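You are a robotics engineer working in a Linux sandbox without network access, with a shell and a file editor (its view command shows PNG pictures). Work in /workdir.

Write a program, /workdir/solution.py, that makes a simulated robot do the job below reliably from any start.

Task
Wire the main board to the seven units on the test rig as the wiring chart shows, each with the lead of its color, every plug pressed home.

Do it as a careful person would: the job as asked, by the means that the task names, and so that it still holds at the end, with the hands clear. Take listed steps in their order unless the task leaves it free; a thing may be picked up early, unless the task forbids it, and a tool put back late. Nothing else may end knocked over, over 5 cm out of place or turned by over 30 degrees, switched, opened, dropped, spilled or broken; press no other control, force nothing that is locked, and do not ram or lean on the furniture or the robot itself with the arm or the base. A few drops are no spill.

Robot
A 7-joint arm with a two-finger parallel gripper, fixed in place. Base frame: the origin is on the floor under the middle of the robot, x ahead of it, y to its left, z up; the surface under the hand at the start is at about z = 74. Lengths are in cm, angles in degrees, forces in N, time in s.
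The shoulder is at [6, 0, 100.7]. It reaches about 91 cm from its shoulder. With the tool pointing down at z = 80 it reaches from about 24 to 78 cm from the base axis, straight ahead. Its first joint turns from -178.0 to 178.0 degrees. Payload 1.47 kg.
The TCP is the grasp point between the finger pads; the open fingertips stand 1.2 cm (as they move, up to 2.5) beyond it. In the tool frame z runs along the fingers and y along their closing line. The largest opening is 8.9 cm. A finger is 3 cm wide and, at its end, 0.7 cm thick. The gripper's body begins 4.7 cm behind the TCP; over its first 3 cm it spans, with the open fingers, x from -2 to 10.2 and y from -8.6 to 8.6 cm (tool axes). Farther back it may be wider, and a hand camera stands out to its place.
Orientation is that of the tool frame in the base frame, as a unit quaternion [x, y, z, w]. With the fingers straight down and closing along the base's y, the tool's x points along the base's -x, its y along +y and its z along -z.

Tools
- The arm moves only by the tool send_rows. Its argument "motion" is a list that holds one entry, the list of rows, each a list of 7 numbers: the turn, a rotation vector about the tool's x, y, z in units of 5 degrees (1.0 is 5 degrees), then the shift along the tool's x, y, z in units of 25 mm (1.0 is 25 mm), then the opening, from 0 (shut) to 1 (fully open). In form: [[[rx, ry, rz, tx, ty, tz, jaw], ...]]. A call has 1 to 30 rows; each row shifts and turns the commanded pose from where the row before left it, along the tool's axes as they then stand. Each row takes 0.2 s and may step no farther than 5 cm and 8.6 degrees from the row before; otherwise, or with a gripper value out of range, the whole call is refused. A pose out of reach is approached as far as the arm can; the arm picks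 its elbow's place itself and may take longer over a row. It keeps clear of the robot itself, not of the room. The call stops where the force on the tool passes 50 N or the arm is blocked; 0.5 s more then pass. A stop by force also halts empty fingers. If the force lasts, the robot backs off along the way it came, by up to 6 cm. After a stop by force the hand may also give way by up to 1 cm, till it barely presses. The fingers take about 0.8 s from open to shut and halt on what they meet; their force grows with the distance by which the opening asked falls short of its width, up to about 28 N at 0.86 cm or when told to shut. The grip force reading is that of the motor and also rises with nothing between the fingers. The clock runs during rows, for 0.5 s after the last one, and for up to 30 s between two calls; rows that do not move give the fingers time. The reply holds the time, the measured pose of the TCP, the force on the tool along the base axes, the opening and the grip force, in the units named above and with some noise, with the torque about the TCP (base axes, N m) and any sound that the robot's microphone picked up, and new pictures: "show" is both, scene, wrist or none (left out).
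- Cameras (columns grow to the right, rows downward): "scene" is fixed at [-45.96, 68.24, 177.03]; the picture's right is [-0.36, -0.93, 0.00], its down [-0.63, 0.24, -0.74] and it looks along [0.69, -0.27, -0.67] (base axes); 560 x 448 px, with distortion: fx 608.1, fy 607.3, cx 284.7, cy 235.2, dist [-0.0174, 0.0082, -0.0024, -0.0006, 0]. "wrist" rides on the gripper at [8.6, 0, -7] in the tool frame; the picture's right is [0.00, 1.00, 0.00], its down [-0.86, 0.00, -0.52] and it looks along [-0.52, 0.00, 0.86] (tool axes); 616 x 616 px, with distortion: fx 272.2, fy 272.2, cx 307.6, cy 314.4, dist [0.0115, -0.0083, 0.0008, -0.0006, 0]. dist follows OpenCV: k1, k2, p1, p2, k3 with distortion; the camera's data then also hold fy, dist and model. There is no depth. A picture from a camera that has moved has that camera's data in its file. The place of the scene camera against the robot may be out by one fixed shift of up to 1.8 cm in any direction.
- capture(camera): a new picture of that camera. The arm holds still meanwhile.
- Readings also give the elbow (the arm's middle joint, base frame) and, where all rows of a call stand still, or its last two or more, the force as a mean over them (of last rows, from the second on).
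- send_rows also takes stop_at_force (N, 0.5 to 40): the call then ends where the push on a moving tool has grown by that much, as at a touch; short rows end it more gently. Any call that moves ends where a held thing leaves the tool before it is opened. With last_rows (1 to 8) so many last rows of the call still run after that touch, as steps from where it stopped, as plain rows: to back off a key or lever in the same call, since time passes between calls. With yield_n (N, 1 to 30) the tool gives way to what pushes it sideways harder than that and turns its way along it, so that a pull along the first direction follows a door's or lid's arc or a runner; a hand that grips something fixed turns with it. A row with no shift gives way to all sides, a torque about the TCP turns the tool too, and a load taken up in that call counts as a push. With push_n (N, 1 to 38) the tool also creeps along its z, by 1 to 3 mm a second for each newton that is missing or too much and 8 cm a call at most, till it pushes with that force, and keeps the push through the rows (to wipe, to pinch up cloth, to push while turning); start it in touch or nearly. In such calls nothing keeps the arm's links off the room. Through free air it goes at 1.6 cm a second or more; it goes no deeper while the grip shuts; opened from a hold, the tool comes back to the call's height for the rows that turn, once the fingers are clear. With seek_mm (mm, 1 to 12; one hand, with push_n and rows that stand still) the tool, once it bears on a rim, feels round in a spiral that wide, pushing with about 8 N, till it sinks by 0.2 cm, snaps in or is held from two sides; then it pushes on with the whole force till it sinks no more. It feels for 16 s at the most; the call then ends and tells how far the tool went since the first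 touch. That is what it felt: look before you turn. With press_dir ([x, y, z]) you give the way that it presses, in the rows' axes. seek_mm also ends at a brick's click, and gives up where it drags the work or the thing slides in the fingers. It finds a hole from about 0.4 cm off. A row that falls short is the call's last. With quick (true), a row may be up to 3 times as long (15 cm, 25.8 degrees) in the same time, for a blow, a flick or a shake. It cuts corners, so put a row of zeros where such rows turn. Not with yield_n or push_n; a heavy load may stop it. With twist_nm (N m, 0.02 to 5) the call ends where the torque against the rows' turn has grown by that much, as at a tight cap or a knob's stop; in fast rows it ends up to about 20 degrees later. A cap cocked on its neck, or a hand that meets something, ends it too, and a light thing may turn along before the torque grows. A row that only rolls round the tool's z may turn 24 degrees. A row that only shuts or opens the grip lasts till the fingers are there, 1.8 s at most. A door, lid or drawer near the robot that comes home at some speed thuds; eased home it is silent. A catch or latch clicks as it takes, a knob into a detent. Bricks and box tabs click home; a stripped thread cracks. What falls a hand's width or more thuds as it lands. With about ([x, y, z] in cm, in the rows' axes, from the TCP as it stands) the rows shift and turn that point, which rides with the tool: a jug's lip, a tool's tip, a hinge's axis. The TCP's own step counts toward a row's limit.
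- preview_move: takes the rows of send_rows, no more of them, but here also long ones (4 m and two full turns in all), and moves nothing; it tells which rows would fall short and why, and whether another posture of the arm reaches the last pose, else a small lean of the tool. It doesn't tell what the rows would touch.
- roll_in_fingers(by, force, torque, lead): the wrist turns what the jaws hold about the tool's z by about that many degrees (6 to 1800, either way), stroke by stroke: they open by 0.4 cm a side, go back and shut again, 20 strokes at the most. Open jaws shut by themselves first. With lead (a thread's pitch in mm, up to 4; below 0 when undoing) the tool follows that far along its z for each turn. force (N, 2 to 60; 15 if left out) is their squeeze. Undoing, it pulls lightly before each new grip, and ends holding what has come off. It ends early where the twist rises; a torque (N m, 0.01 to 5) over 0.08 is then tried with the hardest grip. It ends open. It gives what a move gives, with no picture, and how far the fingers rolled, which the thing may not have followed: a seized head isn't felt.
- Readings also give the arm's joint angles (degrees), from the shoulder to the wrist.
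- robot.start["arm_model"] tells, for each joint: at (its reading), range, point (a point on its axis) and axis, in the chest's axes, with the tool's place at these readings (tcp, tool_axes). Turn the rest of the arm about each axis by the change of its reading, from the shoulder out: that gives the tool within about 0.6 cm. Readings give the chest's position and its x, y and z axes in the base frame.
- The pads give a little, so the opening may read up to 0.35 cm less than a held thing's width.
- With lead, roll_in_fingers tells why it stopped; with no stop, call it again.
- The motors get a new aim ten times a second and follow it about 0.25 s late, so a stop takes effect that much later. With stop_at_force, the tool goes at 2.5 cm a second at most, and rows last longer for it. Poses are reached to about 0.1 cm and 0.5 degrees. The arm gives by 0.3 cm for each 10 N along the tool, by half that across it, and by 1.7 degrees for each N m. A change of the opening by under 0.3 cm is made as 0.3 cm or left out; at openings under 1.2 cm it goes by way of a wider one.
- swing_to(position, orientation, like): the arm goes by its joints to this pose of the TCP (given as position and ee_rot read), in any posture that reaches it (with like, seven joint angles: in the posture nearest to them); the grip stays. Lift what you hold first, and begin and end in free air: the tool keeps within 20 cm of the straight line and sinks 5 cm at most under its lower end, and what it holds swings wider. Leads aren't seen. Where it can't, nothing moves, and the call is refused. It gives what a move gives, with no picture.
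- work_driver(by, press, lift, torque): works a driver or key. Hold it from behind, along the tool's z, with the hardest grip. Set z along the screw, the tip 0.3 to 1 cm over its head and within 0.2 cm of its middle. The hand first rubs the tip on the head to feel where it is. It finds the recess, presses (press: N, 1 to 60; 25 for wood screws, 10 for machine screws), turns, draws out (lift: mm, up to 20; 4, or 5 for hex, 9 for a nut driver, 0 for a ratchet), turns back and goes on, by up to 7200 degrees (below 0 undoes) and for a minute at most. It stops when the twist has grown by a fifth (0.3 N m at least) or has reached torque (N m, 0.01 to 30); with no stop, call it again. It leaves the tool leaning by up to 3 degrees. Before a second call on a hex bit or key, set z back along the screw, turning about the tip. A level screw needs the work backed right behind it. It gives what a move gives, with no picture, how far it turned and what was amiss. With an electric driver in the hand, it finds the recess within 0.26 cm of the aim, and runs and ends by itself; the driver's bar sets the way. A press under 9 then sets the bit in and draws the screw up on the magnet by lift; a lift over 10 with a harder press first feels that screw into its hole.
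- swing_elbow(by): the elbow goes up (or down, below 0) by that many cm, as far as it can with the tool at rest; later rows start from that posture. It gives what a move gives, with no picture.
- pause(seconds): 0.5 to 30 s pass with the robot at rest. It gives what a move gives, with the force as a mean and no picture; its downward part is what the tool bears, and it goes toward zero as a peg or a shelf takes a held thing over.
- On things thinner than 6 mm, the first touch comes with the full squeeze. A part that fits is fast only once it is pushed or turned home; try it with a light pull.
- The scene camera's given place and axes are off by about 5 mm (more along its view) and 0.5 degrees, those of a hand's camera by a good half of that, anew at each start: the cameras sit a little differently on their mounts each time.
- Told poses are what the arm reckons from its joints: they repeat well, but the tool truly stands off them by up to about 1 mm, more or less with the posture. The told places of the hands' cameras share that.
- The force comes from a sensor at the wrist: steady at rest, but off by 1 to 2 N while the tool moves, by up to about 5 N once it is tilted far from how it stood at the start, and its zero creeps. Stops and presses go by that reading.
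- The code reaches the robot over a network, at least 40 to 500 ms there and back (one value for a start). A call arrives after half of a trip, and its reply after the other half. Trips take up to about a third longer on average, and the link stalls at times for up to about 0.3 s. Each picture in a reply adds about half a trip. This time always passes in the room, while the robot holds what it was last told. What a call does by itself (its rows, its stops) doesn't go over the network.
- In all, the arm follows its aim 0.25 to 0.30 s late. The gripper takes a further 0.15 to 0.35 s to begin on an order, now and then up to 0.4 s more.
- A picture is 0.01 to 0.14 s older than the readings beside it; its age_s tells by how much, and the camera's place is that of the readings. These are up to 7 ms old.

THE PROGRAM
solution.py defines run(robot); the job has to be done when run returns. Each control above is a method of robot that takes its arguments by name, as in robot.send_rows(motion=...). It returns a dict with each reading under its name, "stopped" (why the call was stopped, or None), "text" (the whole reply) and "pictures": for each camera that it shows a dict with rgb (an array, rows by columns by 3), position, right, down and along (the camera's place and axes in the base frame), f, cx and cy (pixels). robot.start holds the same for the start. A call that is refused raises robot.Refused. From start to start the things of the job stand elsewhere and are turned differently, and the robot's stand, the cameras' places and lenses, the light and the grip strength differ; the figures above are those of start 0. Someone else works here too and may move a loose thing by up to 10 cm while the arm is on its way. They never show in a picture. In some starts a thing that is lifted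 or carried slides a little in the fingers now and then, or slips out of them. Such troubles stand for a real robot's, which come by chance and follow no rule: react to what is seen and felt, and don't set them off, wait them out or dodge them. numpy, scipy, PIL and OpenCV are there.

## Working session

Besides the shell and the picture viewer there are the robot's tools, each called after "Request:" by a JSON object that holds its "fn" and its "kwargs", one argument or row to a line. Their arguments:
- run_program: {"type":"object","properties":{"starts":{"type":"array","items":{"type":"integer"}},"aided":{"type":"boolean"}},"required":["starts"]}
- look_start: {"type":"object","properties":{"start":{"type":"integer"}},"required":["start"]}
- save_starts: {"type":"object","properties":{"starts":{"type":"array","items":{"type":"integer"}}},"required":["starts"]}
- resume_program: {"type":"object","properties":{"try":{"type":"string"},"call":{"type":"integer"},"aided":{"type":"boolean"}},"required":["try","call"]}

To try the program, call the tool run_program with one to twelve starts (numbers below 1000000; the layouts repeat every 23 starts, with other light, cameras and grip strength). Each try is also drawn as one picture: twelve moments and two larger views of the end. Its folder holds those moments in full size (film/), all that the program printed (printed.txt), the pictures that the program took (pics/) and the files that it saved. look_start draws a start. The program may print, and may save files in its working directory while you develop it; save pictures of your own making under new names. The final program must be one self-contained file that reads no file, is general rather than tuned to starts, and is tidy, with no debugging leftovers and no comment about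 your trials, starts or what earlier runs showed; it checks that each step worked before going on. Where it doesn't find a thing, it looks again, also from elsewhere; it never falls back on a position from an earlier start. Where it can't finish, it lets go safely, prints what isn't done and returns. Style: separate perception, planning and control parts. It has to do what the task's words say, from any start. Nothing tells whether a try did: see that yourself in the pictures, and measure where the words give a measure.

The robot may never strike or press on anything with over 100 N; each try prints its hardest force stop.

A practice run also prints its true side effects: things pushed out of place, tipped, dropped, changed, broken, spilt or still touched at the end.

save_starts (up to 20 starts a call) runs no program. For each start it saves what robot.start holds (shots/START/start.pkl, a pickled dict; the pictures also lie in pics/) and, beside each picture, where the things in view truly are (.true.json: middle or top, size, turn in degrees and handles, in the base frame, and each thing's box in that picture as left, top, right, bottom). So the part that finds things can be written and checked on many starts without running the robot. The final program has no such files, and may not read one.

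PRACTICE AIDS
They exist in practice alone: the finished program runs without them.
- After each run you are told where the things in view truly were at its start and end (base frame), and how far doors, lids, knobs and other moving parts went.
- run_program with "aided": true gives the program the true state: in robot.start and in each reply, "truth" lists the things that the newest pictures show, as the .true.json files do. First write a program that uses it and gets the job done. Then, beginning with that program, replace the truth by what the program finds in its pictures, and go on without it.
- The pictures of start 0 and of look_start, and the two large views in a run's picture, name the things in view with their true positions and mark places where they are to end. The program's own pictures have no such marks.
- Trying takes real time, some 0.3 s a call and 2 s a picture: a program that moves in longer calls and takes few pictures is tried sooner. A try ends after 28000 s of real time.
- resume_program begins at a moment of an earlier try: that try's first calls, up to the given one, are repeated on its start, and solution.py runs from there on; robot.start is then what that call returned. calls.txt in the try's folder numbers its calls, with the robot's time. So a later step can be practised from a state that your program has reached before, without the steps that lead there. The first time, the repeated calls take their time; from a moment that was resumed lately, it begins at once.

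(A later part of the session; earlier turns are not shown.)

```bash
cd /workdir && cat src/c_kin.py src/c_plan.py
```

```text
# ---------------------------------------------------------------- planning: the arm

# Spheres that cover wrist, gripper body and camera, in the tool frame: x, y, z, radius.
HAND = np.array([[0, 0, -25, 4.2], [0, 0, -20, 4.0], [0, 0, -15, 4.0], [0, 2.3, -10.5, 3.2], [0, -2.3, -10.5, 3.2],
                 [0, 3.4, -6.3, 2.2], [0, -3.4, -6.3, 2.2], [0, 0, -6.5, 2.2], [9.0, 0, -7.8, 2.2], [6.0, 0, -10.0, 1.2]])
# Spheres that cover one finger; y counts outward from its pad.
FINGER = np.array([[x, 0.35, z, 0.35] for x in (-1.2, -0.4, 0.4, 1.2) for z in (2.15, 1.3, 0.4)] +
                  [[x, y, z, r] for x in (-0.8, 0.8) for y, z, r in ((0.7, -0.8, 0.7), (1.0, -2.2, 0.9), (2.0, -3.8, 1.3))])
FINGER_REACH, FINGER_WIDTH = 2.45, 3.0
MAST = np.array([-8.0, 21.5])       # where a post rises from the robot's stand


class Kinematics:
    """The arm's model; every method works on a batch of postures (degrees)."""

    def __init__(self, start):
        model = start["arm_model"]
        chest = Pose(np.array(start["chest position"], float), np.array(start["chest axes"], float).T)
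        self.zero = np.array(model["at"], float)
        self.low, self.high = np.array(model["range"], float).T
        self.points = chest.out(model["point"])
        self.axes = unit(np.array(model["axis"], float) @ chest.R.T)
        self.cross = np.array([np.cross(np.eye(3), axis) for axis in self.axes])
        self.tool = Pose(chest.out(model["tcp"]),
                         from_rotvec(rotvec(chest.R @ np.array(model["tool_axes"], float).T)))

    def forward(self, q):
        """Tool positions and rotations, and each joint's point and axis."""
        count = len(q)
        angles = np.radians(q - self.zero)[:, :, None, None]
        joints = np.eye(3) + np.sin(angles) * self.cross + (1 - np.cos(angles)) * (self.cross @ self.cross)
        R, shift = np.tile(np.eye(3), (count, 1, 1)), np.zeros((count, 3))
        points, directions = np.empty((count, 7, 3)), np.empty((count, 7, 3))
        for i in range(7):
            points[:, i], directions[:, i] = R @ self.points[i] + shift, R @ self.axes[i]
            R = R @ joints[:, i]
            shift = points[:, i] - R @ self.points[i]
        return R @ self.tool.p + shift, R @ self.tool.R, points, directions

    def inverse(self, pose, q, rounds):
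        """Least joint motion from q to the pose, as the arm itself resolves it; also the miss in cm."""
        for remaining in range(rounds, -1, -1):
            p, R, points, directions = self.forward(q)
            error = np.hstack([(pose.p - p) / 30, rotvec(pose.R @ R.transpose(0, 2, 1))])
            if not remaining:
                return q, 30 * np.linalg.norm(error, axis=1)
            Jt = np.concatenate([np.cross(directions, p[:, None] - points) / 30, directions], axis=2)
            step = (Jt @ np.linalg.solve(Jt.transpose(0, 2, 1) @ Jt + 1e-3 * np.eye(6), error[..., None]))[..., 0]
            step *= np.minimum(1, 0.4 / (np.abs(step).max(axis=1, keepdims=True) + 1e-9))
            q = np.clip(q + np.degrees(step), self.low, self.high)

    def postures(self, pose, near):
        """A spread of distinct postures that reach the pose."""
        bearing = heading(pose.p - self.points[0])
        seeds = [near] + [[wrap(bearing - swivel * side), side * (20 + 0.5 * abs(swivel)), swivel * side, 100,
                           roll, pitch, spin]
                          for swivel in (-60, -30, 0, 30, 60) for side in (1, -1)
                          for roll, pitch in ((0, 70), (80, 70), (-80, 70), (150, 30), (-150, 30))
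                          for spin in (-110, 0, 110)]
        q, miss = self.inverse(pose, np.array(seeds, float), 22)
        kept = []
        for posture in q[miss < 0.05]:
            if all(np.abs(posture - other).max() > 12 for other in kept):
                kept.append(posture)
        return np.array(kept).reshape(-1, 7)

    def spheres(self, q):
        """Centres and radii of spheres that cover elbow, forearm, wrist and hand."""
        p, R, points, a = self.forward(q)
        elbow, wrist = points[:, 3], points[:, 5]
        links = [(elbow, 5.5), (elbow - 6 * a[:, 3], 5.5), (wrist - 25 * a[:, 4], 5.0),
                 (wrist - 25 * a[:, 4] - 6 * a[:, 3], 5.0), (wrist - 17 * a[:, 4], 4.8),
                 (wrist - 9 * a[:, 4] - 3 * a[:, 5], 4.5), (wrist + a[:, 5], 4.0), (wrist - 4.5 * a[:, 5], 4.2)]
        hand = p[:, None] + HAND[:, :3] @ R.transpose(0, 2, 1)
        return (np.concatenate([np.stack([c for c, _ in links], axis=1), hand], axis=1),
                np.r_[[r for _, r in links], HAND[:, 3]])

    def self_clearance(self, centres, radii):
        """The gap between the arm's outer parts and its own column, stand and upper arm."""
        shoulder, outer, size = self.points[0], centres[:, 6:], radii[6:]
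        nearest = shoulder + UP * np.clip(outer[..., 2:] - shoulder[2], -100, 0)
        column = np.linalg.norm(outer - nearest, axis=2) - size - 9.0
        limb = centres[:, :1] - shoulder
        share = np.clip(((outer - shoulder) * limb).sum(2) / (limb ** 2).sum(2), 0, 1)
        upper = np.linalg.norm(outer - shoulder - share[..., None] * limb, axis=2) - size - 7.5
        hand = np.linalg.norm(centres[:, 11:, None] - centres[:, None, 2:6], axis=3) - radii[11:, None] - radii[2:6]
        mast = np.linalg.norm(centres[..., :2] - MAST, axis=2) - radii - 4.5
        return np.minimum.reduce([np.minimum(column, upper).min(axis=1), mast.min(axis=1), hand.min(axis=(1, 2)) + 1.0])


class Room:
    """What the arm must keep off: the bench top and a set of boxes."""

    def __init__(self, boxes=()):
        self.boxes = dict(boxes)

    def put(self, name, frame, low, high):
        low, high = np.array(low, float), np.array(high, float)
        self.boxes[name] = (Pose(frame.out((low + high) / 2), frame.R), (high - low) / 2)

    def box_gap(self, points):
        gap = np.full(points.shape[:-1], np.inf)
        for frame, half in self.boxes.values():
            beyond = np.abs(frame.into(points)) - half
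            gap = np.minimum(gap, np.linalg.norm(np.maximum(beyond, 0), axis=-1) + np.minimum(beyond.max(axis=-1), 0))
        return gap

    def gap(self, points):
        return np.minimum(points[..., 2] - BENCH_Z, self.box_gap(points))

    def hand_gap(self, tool, opening=None):
        """The clearance of the hand at this pose; with an opening, that of its fingers too."""
        spheres = HAND + [0, 0, 0, 0.2]
        if opening is not None:
            finger = FINGER + [0, opening / 2, 0, 0]
            spheres = np.vstack([spheres, finger, finger * [1, -1, 1, 1]])
        return float((self.gap(tool.out(spheres[:, :3])) - spheres[:, 3]).min())

    def plugs(self):
        """The room with only the seated plugs in it, which go by their sockets' numbers."""
        return Room({name: box for name, box in self.boxes.items() if name in range(len(SOCKETS))})


class Planner:
    """Chooses postures in which a tool path stays reachable and clear, and ways to get into them."""

    def __init__(self, kinematics, room):
        self.kinematics, self.room = kinematics, room
        self.arches = Room()    # where connected cords stand; only a hand that plugs in may go there
        self.random = np.random.default_rng(0)

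    def margin(self, q):
        """The smallest reserve of each posture, in cm or what counts as much; below 0 is unsafe."""
        model = self.kinematics
        centres, radii = model.spheres(q)
        gaps = self.room.gap(centres) - radii
        hand = gaps[:, -len(HAND):].min(axis=1)
        limits = np.minimum(q - model.low, model.high - q).min(axis=1)
        return np.minimum.reduce([gaps[:, :-len(HAND)].min(axis=1) - 2.0, np.where(hand < 0, hand - 2, np.inf),
                                  model.self_clearance(centres, radii) - 2.0, (limits - 2) / 3, (q[:, 3] - 25) / 4])

    def follow(self, q, start, waypoints):
        """The margins when the tool goes along the waypoints from each of the postures q."""
        worst, q = np.full(len(q), np.inf), q.copy()
        for pose in subdivide(start, waypoints, 4.0, 10.0):
            live = worst >= -2
            if not live.any():
                break
            before = q[live]
            q[live], miss = self.kinematics.inverse(pose, before, 3)
            jump = np.abs(q[live] - before).max(axis=1)
            worst[live] = np.minimum.reduce([worst[live], self.margin(q[live]), np.where(miss > 0.3, -9, np.inf),
                                             (50 - jump) / 5])
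        return worst

    def spares_cords(self, start, waypoints):
        """Whether the hand keeps off the cords' arches on its way, as far as the way's ends allow."""
        gaps = [self.arches.hand_gap(pose, 3.0) for pose in [start] + subdivide(start, waypoints, 4.0, 15.0)]
        return min(gaps) > min(1.0, gaps[0], gaps[-1]) - 0.5

    def starts(self, now, waypoints, reserve):
        """Postures at the first waypoint from which the rest can be followed, the best first."""
        q = self.kinematics.postures(waypoints[0], now)
        if not len(q):
            return q
        margins = np.minimum(self.margin(q), self.follow(q, waypoints[0], waypoints[1:]))
        elbow = self.kinematics.forward(q)[2][:, 3, 2] - self.kinematics.points[0, 2]
        worth = np.minimum(margins, 3.0) + np.minimum(elbow, 20) / 12 - np.abs(q - now).max(axis=1) / 100
        return q[[index for index in np.argsort(-worth) if margins[index] >= reserve]]

    def swing_margin(self, starts, goals):
        """The margins of straight joint moves, which must stay high and near the straight line."""
        shares = np.linspace(0, 1, 15)[:, None, None]
        q = (starts + shares * (goals - starts)).reshape(-1, 7)
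        tips = self.kinematics.forward(q)[0].reshape(len(shares), -1, 3)
        astray = np.linalg.norm(tips - tips[0] - shares * (tips[-1] - tips[0]), axis=2)
        sunk = np.minimum(tips[0, :, 2], tips[-1, :, 2]) - tips[..., 2]
        centres, radii = self.kinematics.spheres(q)
        low = (np.minimum(self.room.gap(centres) - 4, self.arches.gap(centres) - 1) - radii).min(axis=1)
        margins = np.array([np.minimum(self.margin(q), low).reshape(len(shares), -1),
                            self.room.gap(tips) - 8, self.arches.gap(tips) - 4, 16 - astray, 3.5 - sunk])
        return (margins[:, 1:] - np.minimum(margins[:, :1], 0) * (1.5 - 1.5 * shares[1:, 0])).min(axis=(0, 1))

    def swings(self, now, goal):
        """Postures to swing through in order to reach the goal; empty if no safe way is found."""
        if self.swing_margin(now[None], goal[None])[0] >= 0:
            return [goal]
        for stops, spread in ((1, 15), (1, 35), (2, 20), (2, 40)):
            shares = np.linspace(0, 1, stops + 2)[:, None, None]
            chains = now + shares * (goal - now) + np.zeros((1, 300, 7))
            chains[1:-1] += self.random.normal(0, spread, (1, 300, 7)) + self.random.normal(0, 8, (stops, 300, 7))
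            safe = np.minimum.reduce([self.swing_margin(a, b) for a, b in zip(chains, chains[1:])]) >= 0
            safe &= (chains[1:-1, :, 3] < 145).all(axis=0)
            if safe.any():
                lengths = np.abs(np.diff(chains, axis=0)).max(axis=2).sum(axis=0)
                return list(chains[1:, np.argmin(np.where(safe, lengths, np.inf))])
        return []


# ---------------------------------------------------------------- planning: looks, grips and ways

CAMERA = np.array([8.6, 0.0, -7.0])     # the hand camera's place in the tool frame
CAMERA_DIP = 31.1                       # the angle between its view and the fingers
CORD_HEIGHT = 19.0                      # from this height on the fingers are clear of the cords' arches
TRAVEL_HEIGHT = 27.0                    # the tool crosses the bench this high
HANG_HEIGHT = 30.0                      # a plug held this high lifts the lead's other plug off the bench
PIN_TIP = (ROUND_BODY[2] + PIN_LENGTH) * UP

# `plug` is the plug's pose with its x toward the camera, and `hold` the tool's pose in that frame.
Grip = namedtuple("Grip", "plug hold width opening")
# How far the tool may lean from square to a plug and be set back toward its cord; how high it stays over the bench.
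Manner = namedtuple("Manner", "leans backs floor")


def gaze(target, distance, side, tilt, slant=0.0, above=10.0, roll=0.0):
    """The tool pose from which the camera sees the target `above` degrees over the picture's middle.

    The camera is on the hand's `side` (a heading) and stands `tilt` degrees out that way from the target's
    vertical, and `slant` degrees across; `roll` turns the hand about the line of sight."""
    def leaning(degrees):
        return -UP * np.cos(np.radians(degrees)) - level(side) * np.sin(np.radians(degrees))

    R = axes(leaning(tilt + above - CAMERA_DIP), level(side))
    swing = Pose(target, turn(level(side), slant) @ turn(leaning(tilt), roll))
    return swing @ Pose(-distance * leaning(tilt) - R @ CAMERA, R)


def raised(tool):
    return tool.moved(UP * max(BENCH_Z + TRAVEL_HEIGHT - tool.p[2], 0))


def stereo_ways(target, side):
    """Pairs of tool poses that see the target from two directions, the handiest first."""
    for distance, aside in itertools.product((21, 28, 35), (0, 40, -40, 90, -90, 180)):
        for tilt, slants in itertools.product((-12, 10, -30), ((-22, 22), (-40, 0), (40, 0))):
            yield [gaze(target, distance, side + aside, tilt, slant) for slant in slants]


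def hold(depth, lean):
    """The tool in the frame of a plug `depth` thick: it leans back over the cord, fingers behind the front face."""
    R = turn([0, 1, 0], lean - 90)
    corner = np.array([0.22 - depth / 2, 0, ROUND_BODY[2] - 0.25 - FINGER_WIDTH * np.cos(np.radians(lean))])
    return Pose(corner + FINGER_WIDTH / 2 * R[:, 0] - FINGER_REACH * R[:, 2], R)


def grips(lead, plug, manner, room):
    """The grips on a plug for which the hand has room, the best first."""
    (leans, backs, floor), found = manner, []
    for back, quarter, twist, (rank, lean) in itertools.product(backs, range(4), (0, 12, -12, 25, -25), enumerate(leans)):
        depth, width = 2 * np.roll(lead.body[:2], quarter)
        frame = plug.turned(UP, 90 * quarter + twist)
        relative = hold(depth, lean).moved(-back * UP)
        slope = abs(frame.R[2, 1])
        if (frame @ relative).R[2, 2] > -0.25 or slope > 0.6 or frame.R[2, 0] < -0.3:
            continue
        for play, least in itertools.product((1.6, 0.9, 0.5), (-0.5, 0.0, 0.3)):
            tips = (frame @ relative).out([[x, y * (width + play + 1.4) / 2, FINGER_REACH] for x in (-1.5, 1.5) for y in (-1, 1)])
            lift = max((BENCH_Z + floor - tips[:, 2].min()) / max(frame.R[2, 0], 0.4), least)
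            grip = Grip(frame, relative.moved([lift, 0, 0]), width, width + play)
            if lift < floor + 0.25 and room.hand_gap(frame @ grip.hold, grip.opening) > 0.05:
                found.append((0.3 * rank + abs(twist) / 10 + max(lift, 4 * lift) + 2 * slope + 1.6 - play + back, grip))
                break
    return [grip for _, grip in sorted(found, key=lambda item: item[0])]


def squared(grip, tool):
    """The grip as it stands once the fingers have shut at this pose, centring the plug and squaring it up."""
    plug = tool.inverse() @ grip.plug
    along = unit(plug.R[:, 2] * [1, 0, 1])
    plug = Pose(plug.p * [1, 0, 1], axes(along, np.cross([0, 1, 0], along)))
    return grip._replace(plug=tool @ plug, hold=plug.inverse())


def to_plug_in(plug, kinked):
    """How to take a plug that is to be pushed in. The hand must clear a reared plug's cord, or one that is `kinked`."""
    best = 68 if dip_of(plug) < 3 and not kinked else np.clip(48 + dip_of(plug) / 2, 53, 68)
    return Manner([lean for lean in best + np.array([0, -6, 6, -12, -18, 12]) if 46 < lean < 75], (0,), 0.17)


def to_carry(over_cords):
    """How to take a plug that is only carried, with the fingers clear of a cord beside it if need be."""
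    return Manner((20, 0, 40, 60), (0, 0.7, 1.3), 0.55 if over_cords else 0.17)


def overhangs(rig, socket, tool, room):
    """Whether the hand would lean over the plug in the next socket, or its camera come down close upon a plug."""
    camera = tool.out(CAMERA)
    side = unit(rig.into(camera)[:2] - SOCKETS[socket, :2])[0]
    beside = socket + int(np.sign(side))
    return (abs(side) > 0.6 and beside in room.boxes and beside // COUNT == socket // COUNT) or room.plugs().box_gap(camera) < 2.3


def seats(rig, socket, lead, grip, sides, room, careful):
    """The plug's poses in a socket for which the hand has room, with the camera toward each of `sides`."""
    for side in sides:
        if lead.body is FLAT_BODY and side % 180 != (0 if grip.width > 1.5 else 90):
            continue
        seat = rig @ Pose(SOCKETS[socket] + UP * lead.body[2], plug_axes(side, 90))
        if not (careful and overhangs(rig, socket, seat @ grip.hold, room)) and all(
                room.hand_gap(seat @ grip.hold, grip.width + play) > 0.05 for play in (0, 0.8)):
            yield seat


def seated_grips(rig, lead, socket, room):
    """The grips on a plug that stands in its socket, from the front if possible."""
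    others = Room({name: box for name, box in room.boxes.items() if name != socket})
    for side, lean in itertools.product((-90, -60, -120, 0, 180, 90), (50, 58, 66) if socket < COUNT else (68, 62, 74)):
        depth, width = 2 * np.roll(lead.body[:2], 1 if side % 180 else 0)
        grip = Grip(None, hold(depth, lean).moved(-0.2 * UP), width, 2.7)
        for seat in seats(rig, socket, lead, grip, [side], others, True):
            yield grip._replace(plug=seat)


def attitude(plug):
    """The heading toward which a plug tips, and how far it dips."""
    yaw = heading(plug.R[:, 1]) + 90
    return yaw, float(np.degrees(np.arctan2(-plug.R[2, 2], plug.R[:, 2] @ level(yaw))))


def upright(plug):
    return plug.R[2, 2] < -0.75


def sweep(stops):
    """Plug poses through stops given as position, heading and dip, which all change evenly."""
    poses = [Pose(stops[0][0], plug_axes(*stops[0][1:]))]
    for first, second in zip(stops, stops[1:]):
        count = int(np.ceil((abs(second[1] - first[1]) + abs(second[2] - first[2]) + 1) / 35))
        for share in np.arange(1, count + 1) / count:
            place, yaw, dip = (a + share * (b - a) for a, b in zip(first, second))
            poses.append(Pose(place, plug_axes(yaw, dip)))
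    return poses


def turns(start, goal):
    """The goal heading as reached from the start by the short and, unless it is far, by the long way round."""
    short = wrap(goal - start)
    return [start + short] + ([start + short - np.sign(short) * 360] if abs(short) > 90 else [])


def above(place, height):
    return np.r_[place[:2], BENCH_Z + height]


def hoist(rig, plug, tail):
    """Stops that lift a plug till its lead hangs free, without dragging its `tail` far, and take it to the front."""
    yaw, dip = attitude(plug)
    over = plug.p + 0.55 * (tail - plug.p)
    along, away, _ = rig.into(over)
    if on_rig(rig, tail):
        height, route = HANG_HEIGHT + 8, [(along, -14)]
    else:
        along = np.sign(along) * max(abs(along), 31)
        height, route = HANG_HEIGHT, [(along, away), (np.sign(along) * 29, -12)] if away > -7 else []
    return ([(plug.p + 5 * UP, yaw, dip), (above(over, height - 5), yaw, 25), (above(over, height), yaw, 25)]
            + [(rig.out([*place, height]), yaw, 25) for place in route])


def laying_ways(rig, first_stops, outward, landing, last_stops):
    """Ways that set a hanging lead's free plug down at `landing` and draw the cord out toward `outward`."""
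    yaw, place = first_stops[-1][1], rig.out([*landing, 0]) + 7 * outward * rig.R[:, 0]
    for drawing in turns(yaw, heading(outward * rig.R[:, 0])):
        yield sweep(first_stops + [(above(place, HANG_HEIGHT), drawing, 25), (above(place, HANG_HEIGHT - 7), drawing, 25)]
                    + last_stops(drawing))


def outer_side(lead):
    """The direction from the middle of the board's row toward the lead's socket."""
    return 1 if lead.board >= COUNT // 2 else -1


def ways_to_board(rig, lead, grip, first_stops, room, careful):
    """Ways into the board's socket that leave the other plug lying in front of the rig."""
    along, outer = SOCKETS[lead.board, 0], outer_side(lead)
    either = abs(along) < (1 if careful else 8)
    for swing, outward in itertools.product((0, 30, 60, 90), (outer, -outer) if either else (outer,)):
        for seat in seats(rig, lead.board, lead, grip, [-90 + outward * (90 - swing)], room, careful):
            def last_stops(drawing):
                yaw = drawing + wrap(attitude(seat)[0] - drawing + outward) - outward
                return [(rig.out([along - 3 * outward, -9, 17]), (drawing + yaw) / 2, 55), (seat.p + 7 * UP, yaw, 90)]

            for way in laying_ways(rig, first_stops, outward, (along - 18 * outward, -16.5), last_stops):
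                yield way + [seat]


def lying(rig, lead, grip, place):
    """The middle of the held plug just before it lies on the bench at a place in the rig's frame."""
    return rig.out([*place, lead.body[:2].sum() - grip.width / 2 + 0.15])


def ways_to_bench(rig, lead, grip, first_stops):
    """Ways that lay the whole lead out along the free strip in front of the rig."""
    for outward in (outer_side(lead), -outer_side(lead)):
        end = lying(rig, lead, grip, (13 * outward, -13.5))
        yield from laying_ways(rig, first_stops, outward, (-19 * outward, -12),
                               lambda drawing: [(end + 4 * UP, drawing, 0), (end, drawing, 0)])


def ways_aside(rig, lead, grip, anchor):
    """Ways that lay the free plug of a lead that is seated in `anchor` on another part of the strip."""
    yaw, dip = attitude(grip.plug)
    start, base = grip.plug.p, SOCKETS[anchor]
    places = [(base[0] + across, -14 + base[1] / 3) for across in (-15, 15, -7, 7)]
    for end in sorted((lying(rig, lead, grip, place) for place in places if abs(place[0]) < 21),
                      key=lambda end: abs(np.linalg.norm(end - start) - 14)):
        goal = yaw + wrap(heading(end - rig.out(base)) - yaw)
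        height = 17 if on_rig(rig, start) else 6
        yield sweep([(above(start, height), yaw, dip), (above(end, height), goal, 15), (end + 2 * UP, goal, 0), (end, goal, 0)])


def ways_across(rig, lead, grip, anchor, socket, room, careful):
    """Ways that take the free plug of a lead that is seated in `anchor` into its other socket.

    A hand that has to lean back toward the anchor passes behind it, lest the cord loop round the fingers."""
    yaw, dip = attitude(grip.plug)
    toward = np.sign(SOCKETS[socket, 0] - SOCKETS[anchor, 0]) or 1
    for swing in (0, 30, -30, 60, 90, -60, -90, 180):
        for seat in seats(rig, socket, lead, grip, [-90 + toward * swing], room, careful):
            middle = (grip.plug.p + rig.out(SOCKETS[anchor]) + seat.p) / 3
            first = 0.6 * grip.plug.p + 0.4 * middle
            if swing == -90:
                first, middle = rig.out(SOCKETS[anchor] + [[-8 * toward, -8, 0], [-4 * toward, 6, 0]])
            for goal in turns(yaw, attitude(seat)[0]):
                yield sweep([(grip.plug.p + 4 * UP, yaw, dip), (above(first, 14), yaw + 0.15 * (goal - yaw), max(dip, 40)),
                             (above(middle, 19), yaw + 0.7 * (goal - yaw), 80), (above(seat.p, 17), goal, 90)]) + [seat]


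def pressing_pose(seat, grip, rock=0.0):
    """The tool's pose for the push: the plug tips back a little, which sets the gripped patch right over its pin."""
    return seat.at(PIN_TIP).turned([0, 1, 0], 3 + rock).at(-PIN_TIP) @ grip.hold


def rocking(seat, grip, room):
    """The turns by which a plug that sticks is rocked about its pin, without the hand coming down on other plugs."""
    angles = [angle for angle in (-4, -8, -12, -16, -8, -2, 3, 8, 0)
              if angle >= 0 or room.plugs().hand_gap(pressing_pose(seat, grip, angle)) > -0.3]
    return [step for step in np.diff(angles, prepend=0) if step]


def winding(seat, grip, room, heights):
    """Tool poses that wind a held plug down over its seat, eight to a turn and as wide as there is room.

    A cord that crosses over the socket then slips off the plug's face instead of being pinched under it."""
    def gap(plug):
        return min(room.hand_gap(plug @ grip.hold, grip.width), room.gap(plug.p) - 1.1)

    for index, height in enumerate(heights):
        centre = seat.moved(UP * height)
        least = min(gap(centre) - 0.02, 0.25)
        wider = (centre.moved(share * min(1.0 + height / 5, 1.8) * level(45 * index)) for share in (1, 0.7, 0.4, 0))
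        yield next(plug for plug in wider if gap(plug) >= least) @ grip.hold


def pecks():
    """Offsets along the plug's x and y at which its pin is tried on a socket, the likeliest first."""
    spots = [(0.2 * (along + across % 2 / 2), 0.17 * across) for along in range(-3, 4) for across in range(-2, 3)]
    return sorted(spots, key=lambda spot: np.hypot(spot[0], 1.3 * spot[1]))[:23]


def withdrawal(tool, height=CORD_HEIGHT):
    """Back along the fingers from a plug that has been let go, till they are out of the cords, and up."""
    clear = tool.at([0, 0, -np.clip((BENCH_Z + height - tool.p[2]) / max(-tool.R[2, 2], 0.1), 0.3, 15)])
    return [clear, raised(clear)]


def tool_path(grip, way):
    """The tool's poses for taking the plug along its way and leaving it at the end."""
    path = [pose @ grip.hold for pose in way]
    return path + (withdrawal(path[-1]) if upright(way[-1]) else [raised(path[-1])])


def furnish(room, rig):
    """Enters the rig and the wall behind it."""
    room.put("plate", rig, [-22.6, -7.1, 0], [22.6, 14.1, 0.85])
    room.put("board", rig, [-14.1, -6.4, 0], [14.1, 2.5, 2.9])
    room.put("board sockets", rig, [-12.1, -1.3, 0], [12.1, 1.3, 3.8])
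    room.put("units", rig, [-22.4, 3.5, 0], [22.4, 13.5, 3.45])
    room.put("motors", rig, [-21.5, 8.9, 0], [21.5, 13.5, 5.0])
    room.put("wall", rig, [-120, 44, 0], [120, 70, 120])


def in_detail(room, rig):
    """The room with the rig's parts entered one by one, for fingers that reach in among them."""
    parts = Room({name: box for name, box in room.boxes.items() if name not in ("board sockets", "units", "motors")})
    parts.put("board", rig, [-14.1, -6.4, 0], [14.1, 2.3, 1.85])
    parts.put("labels", rig, [-22.4, 3.5, 0], [22.4, 5.4, 3.45])
    for along in (-6.2, 6.2):
        parts.put(("capacitors", along), rig, [along - 1.1, -5.4, 0], [along + 1.1, -4.4, 2.9])
    for socket, place in enumerate(SOCKETS):
        top = rig.at(place)
        parts.put(("socket", socket), top, [-1.3, -1.3, -3], [1.3, 1.3, 0])
        if socket >= COUNT:
            parts.put(("unit", socket), top, [-2.1, 1.8, -3], [2.1, 6.2, 0])
        if socket in room.boxes:
            parts.put(("cord", socket), top, [-0.9, -0.9, 3.3], [0.9, 0.9, 5.1])
    return parts


def put_chart(room, chart, doubt):
    room.put("chart", chart, [-21.3 - doubt, 0, -4], [21.3 + doubt, 30.3 + doubt, 0.3 + doubt])
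    room.put("chart stand", Pose(chart.p, axes(UP, chart.R[:, 0])), [-21.3, 0, 0], [21.3, 24, 1])
    room.put("chart back", Pose(chart.p, axes(UP, chart.R[:, 0])), [-21.3, 12, 0], [21.3, 24, 22])


def put_arch(room, rig, lead):
    ends = SOCKETS[[lead.board, lead.unit], 0]
    room.put(lead.colour, rig, [ends.min() - 5, -4, 0], [ends.max() + 5, 14, CORD_HEIGHT])


def put_plug(room, name, lead, plug):
    room.put(name, plug, -lead.body - BOOT_LENGTH * UP, lead.body + PIN_LENGTH * UP)
```

```bash
cd /workdir && cat src/d_arm.py; sed -n 1,260p src/e_job.py
```

```text
# ---------------------------------------------------------------- control: the arm


class Setback(Exception):
    """A step did not go as planned; the caller looks again and retries."""


class Arm:
    """Sends moves to the robot and keeps its latest readings."""

    FULL_OPENING = 8.9
    # Pushes in N: a pin that has not begun to sink has missed; a plug is home; no push is harder.
    TRIAL_PUSH, HOME_PUSH, HARDEST_PUSH = 16.0, 20.0, 30.0

    def __init__(self, robot, room):
        self.robot = robot
        self.planner = Planner(Kinematics(robot.start), room)
        self.opening = robot.start["width"]
        self.sounds = ""
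        self.note(robot.start)

    def note(self, reply):
        self.pose = Pose(np.array(reply["position"], float), Rotation.from_quat(reply["ee_rot"]).as_matrix())
        self.q = np.array(reply["joint angles"], float)
        self.width = reply["width"]
        self.sounds += str(reply.get("heard") or "")
        return reply

    def motion(self, steps):
        """The rows for steps that are each given in the tool's frame."""
        jaw = float(np.clip(self.opening / self.FULL_OPENING, 0, 1))
        return [[[*(np.degrees(rotvec(step.R)) / 5).tolist(), *(step.p / 2.5).tolist(), jaw] for step in steps]]

    def steps(self, poses):
        return [first.inverse() @ second for first, second in zip([self.pose] + poses, poses)]

    def send(self, steps, **options):
        """Runs one call; returns its reply. Only a touch that was asked for may end it early."""
        reply = self.note(self.robot.send_rows(motion=self.motion(steps), **options))
        if reply["stopped"] and not options:
            raise Setback(f"the arm was stopped: {reply['stopped']}")
        return reply

    def move(self, waypoints, step=4.5):
        """Goes through the waypoints in straight lines."""
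        poses = subdivide(self.pose, waypoints, step, 8.0)
        for first in range(0, len(poses), 30):
            part = poses[first:first + 30]
            reply = self.send(self.steps(part))
            if apart(self.pose, part[-1]) > (0.3 if "out of reach" in reply["text"] else 2.5):
                raise Setback("the arm fell short of its aim")

    def feel(self, goal, step, force):
        """Goes slowly toward a pose till the tool touches something; tells whether it did."""
        poses = subdivide(self.pose, [goal], step, 4.0)
        return any(self.send(self.steps(poses[first:first + 30]), stop_at_force=force)["stopped"]
                   for first in range(0, len(poses), 30))

    def can_follow(self, waypoints, reserve=0.0):
        """Whether the arm gets along the waypoints as it stands, by the planner's and by the robot's own reckoning."""
        return (self.planner.follow(self.q[None], self.pose, waypoints)[0] >= reserve
                and "would fall short" not in self.robot.preview_move(motion=self.motion(self.steps(waypoints[:30])))["text"])

    def nudge(self, shift, rock=0.0):
        """Shifts the commanded pose, which differs from the true one under load, and turns it about the tool's y.

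        Returns the force felt then."""
        reply = self.send([Pose(self.pose.R.T @ shift, turn([0, 1, 0], rock))] + [STILL] * 3)
        return np.array(reply.get("mean force", reply["ft_force"]), float)

    def wait(self, seconds):
        self.note(self.robot.pause(seconds=seconds))

    def jaws(self, opening):
        self.opening = opening
        self.send([STILL] * 2)

    def clasp(self, width):
        """Shuts the fingers little by little on something that is fixed, while the hand gives way to it."""
        rest = self.nudge(np.zeros(3))
        for self.opening in (*np.arange(self.width - 0.35, width - 0.7, -0.35), 0):
            reply = self.send([STILL] * 4, yield_n=3)
            if reply["stopped"] or np.linalg.norm(reply["ft_force"] - rest) > 15:
                raise Setback("something is in the way of the fingers")

    def picture(self, camera="wrist"):
        reply = self.robot.capture(camera=camera)
        self.sounds += str(reply.get("heard") or "")
        return reply["pictures"][camera]

    def press(self, tip, aim, toward, rocks):
        """Pushes a held plug's pin (`tip`, in the tool frame) down toward `aim`, step by step, and eases off again.

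        Sideways forces are given way to, except along `toward` until the pin is in, since the plug could buckle in
        the fingers that way. A plug that sticks is turned by the `rocks`, and a pin that misses its socket is not
        pushed hard. Returns how far it sank after the first touch."""
        start, commanded, force = self.pose.p, np.zeros(3), np.zeros(3)
        rest, heard, touch, sunk, rocks = self.nudge(np.zeros(3)), len(self.sounds), None, 0.0, list(rocks)
        while commanded[2] > -4 and self.pose.out(tip)[2] > aim[2] - 0.6:
            home = "snap" in self.sounds[heard:]
            if force[2] >= (self.HOME_PUSH if home else self.HARDEST_PUSH if sunk > 0.07 else self.TRIAL_PUSH):
                break
            rock = rocks.pop(0) if rocks and force[2] > self.HOME_PUSH else 0.0
            step = 0.02 * force * [1, 1, 0] - (self.pose.R @ (turn([0, 1, 0], rock) @ tip - tip) if rock else 0.25 * UP)
            if sunk < 0.3 and not home:
                step -= toward * (toward @ (0.02 * force + 0.8 * (self.pose.out(tip) - aim)))
            commanded += step
            force = self.nudge(step, rock) - rest
            if touch is None and force[2] > 2.5:
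                touch = self.pose.out(tip)[2]
            sunk = 0.0 if touch is None else touch - self.pose.out(tip)[2]
        beyond = self.pose.out(tip)[2] < aim[2] - 0.22
        self.nudge(self.pose.p - start - commanded)
        if beyond and "snap" not in self.sounds[heard:]:
            raise Setback("the plug has given way in the fingers")
        return sunk

    def rise(self):
        """Goes up to the height for travel; a stretched arm draws in on the way."""
        top, inward = raised(self.pose), -6 * unit(self.pose.p * [1, 1, 0])
        if top.p[2] > self.pose.p[2] + 1:
            self.move([top if self.planner.follow(self.q[None], self.pose, [top])[0] > -2 else top.moved(inward)])

    def swing(self, posture):
        position, R = self.planner.kinematics.forward(posture[None])[:2]
        reply = self.note(self.robot.swing_to(position=position[0].tolist(), like=posture.tolist(),
                                              orientation=Rotation.from_matrix(R[0]).as_quat().tolist()))
        if reply["stopped"]:
            raise Setback(f"the arm was stopped: {reply['stopped']}")

    def reach(self, way, reserve=0.5):
        """Brings the tool to a way's first pose, in a posture that suits the rest; tells whether there is one."""
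        turning, onward = angle_between(way[0].R, self.pose.R), way[1:] + [raised(way[-1])]
        near = np.linalg.norm(way[0].p - self.pose.p) < 16 and turning < 70
        lead_in = [way[0]] if near else [raised(self.pose), raised(way[0]), way[0]]
        if turning < 110 and self.planner.spares_cords(self.pose, lead_in) and self.can_follow(lead_in + onward, 2.0):
            self.move(lead_in)
            return True
        for posture in self.planner.starts(self.q, [raised(way[0]), way[0]] + onward, reserve)[:4]:
            self.rise()
            try:
                stops = self.planner.swings(self.q, posture)
                for stop in stops:
                    self.swing(stop)
            except self.robot.Refused:
                continue
            if stops and self.can_follow([way[0]] + onward):
                self.move([way[0]])
                return True
        return False

    def reach_any(self, ways):
        """Goes to the start of the first of these ways that is clear and that the arm can follow, and returns it."""
        for way in ways:
            if min(room.hand_gap(pose, 3.0) for pose in way for room in (self.planner.room, self.planner.arches)) > 2:
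                if self.reach(way):
                    return way
        raise Setback("the arm finds no pose from which to look")


# ---------------------------------------------------------------- control: the job

# Places on the bench, in the rig's frame, over which loose leads are looked for.
SIDES, STRIP = ((-36, 6), (36, 6)), (0, -10)
SEARCH_SPOTS = SIDES + (STRIP, (-48, -8), (48, -8), (-44, 24), (44, 24))
# How a hand that has caught on a cord tries to get free: a heading in the rig's frame to step to, and a roll.
ESCAPES = ((-90, 0), (180, 0), (0, 35), (0, 0), (-90, -70), (180, 0), (-90, 35))
MOST_STEPS = 16
SWAY_TIME = 3.0     # seconds for a hanging lead to come to rest

Sighting = namedtuple("Sighting", "pose crowded")


class Record:
    """What is known of one lead."""

    def __init__(self):
        self.buried = 0.0       # how much of its cord lies under others
        self.steps = 0          # steps in all
        self.begin()

    def begin(self):
        """Starts afresh when one of its plugs has gone in or come out."""
        self.plugs = []         # sightings of its free plugs
        self.handled = None     # where the plug that was held last has been laid down
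        self.tries = 0          # steps since then
        self.laid = 0           # how many of these laid it down anew
        self.stuck = 0          # setbacks in a row


class Bench:
    """Looks at the bench and keeps what is known of it."""

    def __init__(self, arm, room):
        self.arm, self.room = arm, room
        self.rig, self.mount, self.leads = None, None, []
        self.seated = {}        # socket: the pose of the plug in it
        self.pops = 0           # how many of the pops that were heard are accounted for
        self.records = {colour: Record() for colour in (*HUES, "white")}

    def look(self):
        return View(self.arm.picture(), self.mount, self.rig)

    def view(self, target, distance, side=90, tilt=-10, rolls=(0,)):
        """A picture of a place in the rig's frame, from about the direction asked for."""
        facing = heading(self.rig.R[:, 0]) + side
        self.arm.reach_any([gaze(self.rig.out(target), distance + back, facing + aside, tilt + lean, above=15, roll=roll)]
                           for back in (0, 5) for aside in (0, 25, -25) for lean in (0, -12, 12) for roll in rolls)
        return self.look()

    def find_rig(self, views):
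        """Finds the rig and the chart roughly, in these views or else in new ones."""
        for bearing in (0, 40, -40, None):
            self.rig, score = max([(locate_board(view)) for view in views] + [(None, 0)], key=lambda item: item[1])
            if score > 0.3:
                break
            if bearing is None:
                raise Setback("the main board was not found")
            self.arm.reach_any([[gaze(above(45 * level(bearing), 0), 48, bearing, -10)]])
            views = [View(self.arm.picture(camera)) for camera in ("wrist", "scene")]
        furnish(self.room, self.rig)
        chart, score = max((locate_chart(view, self.rig) for view in views), key=lambda item: item[1])
        if score > 0.65:
            put_chart(self.room, chart, 3.0)
        else:
            self.room.put("chart", self.rig.at([0, 14, 0]).turned([1, 0, 0], 60), [-32, 0, -12], [32, 34, 0])

    def survey(self, views, aside):
        """Measures the rig and the camera's mount, and reads the chart; `aside` shifts the viewpoints."""
        self.find_rig(views)
        top = self.view([aside, 3, 3.7], 24, tilt=-12 + aside)
        self.rig, score = align_row(top, self.rig)
        if score < 0.4:
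            raise Setback("the board's sockets were not found")
        front = self.view([aside, 22, 13], 36 - abs(aside) / 2, tilt=-35)
        sides = [self.view([0, 3, 3.7], 22, side + 3 * aside, 25) for side in (0, -90)]
        self.rig, self.mount, slots, agreeing = calibrate([top] + sides, self.rig)
        if agreeing < 3:
            raise Setback("the views of the sockets disagree")
        furnish(self.room, self.rig)
        front.camera = front.told @ self.mount
        chart, score = locate_chart(front, self.rig)
        wiring, sureness = read_chart(front, chart, top, self.rig)
        if score < 0.55 or sureness < 0.2:
            raise Setback("the chart could not be read")
        put_chart(self.room, chart, 0.3)
        self.leads = [Lead(colour, FLAT_BODY if slots[board] + slots[COUNT + place] > 0 else ROUND_BODY, board, COUNT + place)
                      for board, (colour, place) in enumerate(wiring)]

    def in_the_open(self, place, view):
        """Whether a place is on the bench, off the rig, and not hidden from this view."""
        along, away, _ = self.rig.into(place)
        sight = place + np.linspace(0, 1, 40)[:, None] * (view.camera.p - place)
        return abs(along) < 64 and -26 < away < 42 and self.room.box_gap(sight).min() > 0

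    def ends(self, lead):
        """The sockets in which the lead's plugs are seated."""
        return [socket for socket in (lead.board, lead.unit) if socket in self.seated]

    def loose(self, but=None):
        return [lead for lead in self.leads if not self.ends(lead) and lead is not but]

    def scan(self, spot):
        """Updates what is known of the loose leads round a place on the bench."""
        view = self.view([*spot, 0], 39, tilt=-18)
        for lead in self.loose():
            record, others = self.records[lead.colour], self.loose(but=lead)
            seen = lying_plugs(view, lead, self.in_the_open)
            elsewhere = [plug for plug in record.plugs if np.linalg.norm(self.rig.into(plug.pose.p)[:2] - spot) > 22
                         and all(np.linalg.norm(plug.pose.p - pose.p) > 11 for pose in seen)]
            record.plugs = ([Sighting(pose, crowded(view, pose, others)) for pose in seen] + elsewhere)[:2]
            if len(seen) == 2:
                record.buried = buried_length(view, lead, seen, others)

    def search(self, lead):
        """Looks for a loose lead anew: where it was last seen, all over the bench, and on the rig."""
        record = self.records[lead.colour]
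        last = [self.rig.into(plug.pose.p)[:2] for plug in record.plugs]
        spots = sorted(SEARCH_SPOTS, key=lambda spot: np.linalg.norm(np.mean(last, axis=0) - spot) if last else spot != STRIP)
        record.plugs, record.buried = [], 0.0
        for count, spot in enumerate(dict.fromkeys([spots[0], STRIP] + spots)):
            with contextlib.suppress(Setback):
                self.scan(spot)
            if len(record.plugs) >= (1 if count else 2):
                return
        for along in (0, -14, 14):
            with contextlib.suppress(Setback):
                plug = self.inspect(lead, self.rig.out([along, 4, 3]), heading(-self.rig.R[:, 1]), lambda point: True)
                if plug is not None:
                    return record.plugs.append(Sighting(plug, False))
        raise Setback(f"the {lead.colour} lead was not found")

    def inspect(self, lead, place, side, allowed):
        """The exact pose of the lead's plug near a place, from two close views; None if there is none."""
        def possible(point, view):
            return allowed(point) and (on_rig(self.rig, point) or self.in_the_open(point, view))

        for _ in range(3):
            way = self.arm.reach_any(stereo_ways(place, side))
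            views = [self.look()]
            self.arm.move(way[1:])
            views.append(self.look())
            found = standing_plugs(views, lead, possible)
            if not found:
                side += 50
            elif np.linalg.norm(found[0].p - place) < 8:
                return found[0]
            else:
                place = found[0].p
        return None

    def loose_plug(self, lead, seen):
        """The exact pose of a loose lead's plug that was seen from afar; it may have been moved since."""
        side = heading(seen.R[:, 2]) + 30 * (self.records[lead.colour].tries % 3)
        plug = self.inspect(lead, seen.p, side, lambda point: np.linalg.norm(point - seen.p) < 12)
        if plug is None:
            raise Setback(f"the {lead.colour} plug is not where it was")
        return plug

    def free_plug(self, lead):
        """The exact pose of a half-connected lead's free plug, in front of the rig or on it; None if it isn't found."""
        record, anchor = self.records[lead.colour], self.seated[self.ends(lead)[0]]
        along = self.rig.into(anchor.p)[0]
        outward = np.sign(anchor.R[:, 0] @ self.rig.R[:, 0] + 0.3 * np.sign(along + 1))
        spots = [(along - 14 * outward, -13, 1), (along + 12 * outward, -13, 1), (along - 9, 3, 3), (along + 9, 3, 3)]
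        for place in [plug.pose.p for plug in record.plugs[:1]] + list(self.rig.out(spots)):
            with contextlib.suppress(Setback):
                plug = self.inspect(lead, place, heading(place - anchor.p) + 40 * (record.tries % 3),
                                    lambda point: 2.5 < np.linalg.norm(point - anchor.p) < 32)
                if plug is not None:
                    record.plugs = [Sighting(plug, False)]
                    return plug
        record.plugs = []
        return None

    def clutter(self, lead, free):
        """The room in detail round a free plug: with other leads' loose plugs and, if it stands on end, its cord's arch."""
        room = in_detail(self.room, self.rig)
        for socket in self.ends(lead) if dip_of(free) > 53 else ():
            room.put("arch", Pose(free.p, axes(UP, self.seated[socket].p - free.p)), [7, -4, 0], [14, 4, 10])
        for other in self.loose(but=lead):
            for index, plug in enumerate(self.records[other.colour].plugs):
                put_plug(room, (other.colour, index), other, plug.pose)
        return room

    def tail(self, lead, plug):
        """Where a loose lead's other plug is."""
        others = [other.pose.p for other in self.records[lead.colour].plugs if np.linalg.norm(other.pose.p - plug.p) > 11]
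        return others[0] if others else plug.out([0, 0, -28])

    def enter(self, lead, socket, plug):
        self.seated[socket] = plug
        put_plug(self.room, socket, lead, plug)
        if len(self.ends(lead)) == 2:
            put_arch(self.arm.planner.arches, self.rig, lead)
        self.records[lead.colour].begin()

    def refine(self, seat, plug):
        """A held plug that is home shows how far the rig's frame is off along the fingers' closing line."""
        self.rig = self.rig.moved(0.6 * np.clip(seat.into(plug.out(PIN_TIP))[1], -0.4, 0.4) * seat.R[:, 1])

    def strike(self, lead, socket):
        del self.seated[socket], self.room.boxes[socket]
        self.records[lead.colour].begin()

    def unexplained_pops(self):
        return self.arm.sounds.count("pop") - self.pops

    def check(self):
        """Looks at the seated plugs and strikes off those that have come out, at least as many as were heard to."""
        views = []
        for along, distance, tilt in ((-12, 26, -12), (0, 26, -12), (12, 26, -12), (8, 27, -42), (-8, 27, -42)):
            with contextlib.suppress(Setback):
                views.append(self.view([along, 3.5, 4], distance, tilt=tilt, rolls=(0, 90, -90)))
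        if len(views) < 2:
            raise Setback("the plugs could not be checked")
        mouths = [(index, slot) for view in views for index, _, slot in spot_mouths(view, self.rig, 0.2)]
        scores = sorted(((presence(views, lead, socket, self.seated[socket], mouths), socket, lead)
                         for lead in self.leads for socket in self.ends(lead)), key=lambda item: item[0])
        for rank, (score, socket, lead) in enumerate(scores):
            if score < -0.2 or rank < self.unexplained_pops():
                self.strike(lead, socket)
        self.pops += self.unexplained_pops()


class Hand:
    """Takes, carries, plugs in and lets go of one plug at a time."""

    def __init__(self, arm, bench):
        self.arm, self.bench = arm, bench
        self.grip = None        # while a plug is in the fingers
        self.trail = []         # the tool's poses since it took the plug off the bench

    def plans(self, lead, plug, manner, ways_for):
        """Grips on a plug, each with a whole tool path that the arm can follow, the safest first."""
        candidates = grips(lead, plug, manner, self.bench.clutter(lead, plug))[:10]
        for reserve, grip in itertools.product((1.5, 0.4), candidates):
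            tool = grip.plug @ grip.hold
            if not len(self.arm.planner.starts(self.arm.q, [tool.moved(8 * UP), tool], reserve)):
                continue
            for way in itertools.islice(ways_for(grip), 5):
                path = [tool.moved(8 * UP), tool] + tool_path(grip, way)
                if len(self.arm.planner.starts(self.arm.q, [raised(tool)] + path, reserve)):
                    yield grip, path, reserve

    def take(self, lead, plug, manner, ways_for):
        """Takes a free plug in a grip and posture that suit one of the ways; tells whether there are any."""
        for grip, path, reserve in itertools.islice(self.plans(lead, plug, manner, ways_for), 4):
            self.arm.opening = grip.opening
            if self.arm.reach(path, reserve):
                self.grasp(lead, grip)
                return True
        return False

    def grasp(self, lead, grip):
        """Closes in on a free plug, following it if it has shifted, and shuts the fingers on it."""
        def followed():
            seen = follow_plug(self.bench.look(), lead, grip.plug, grip.width)
```

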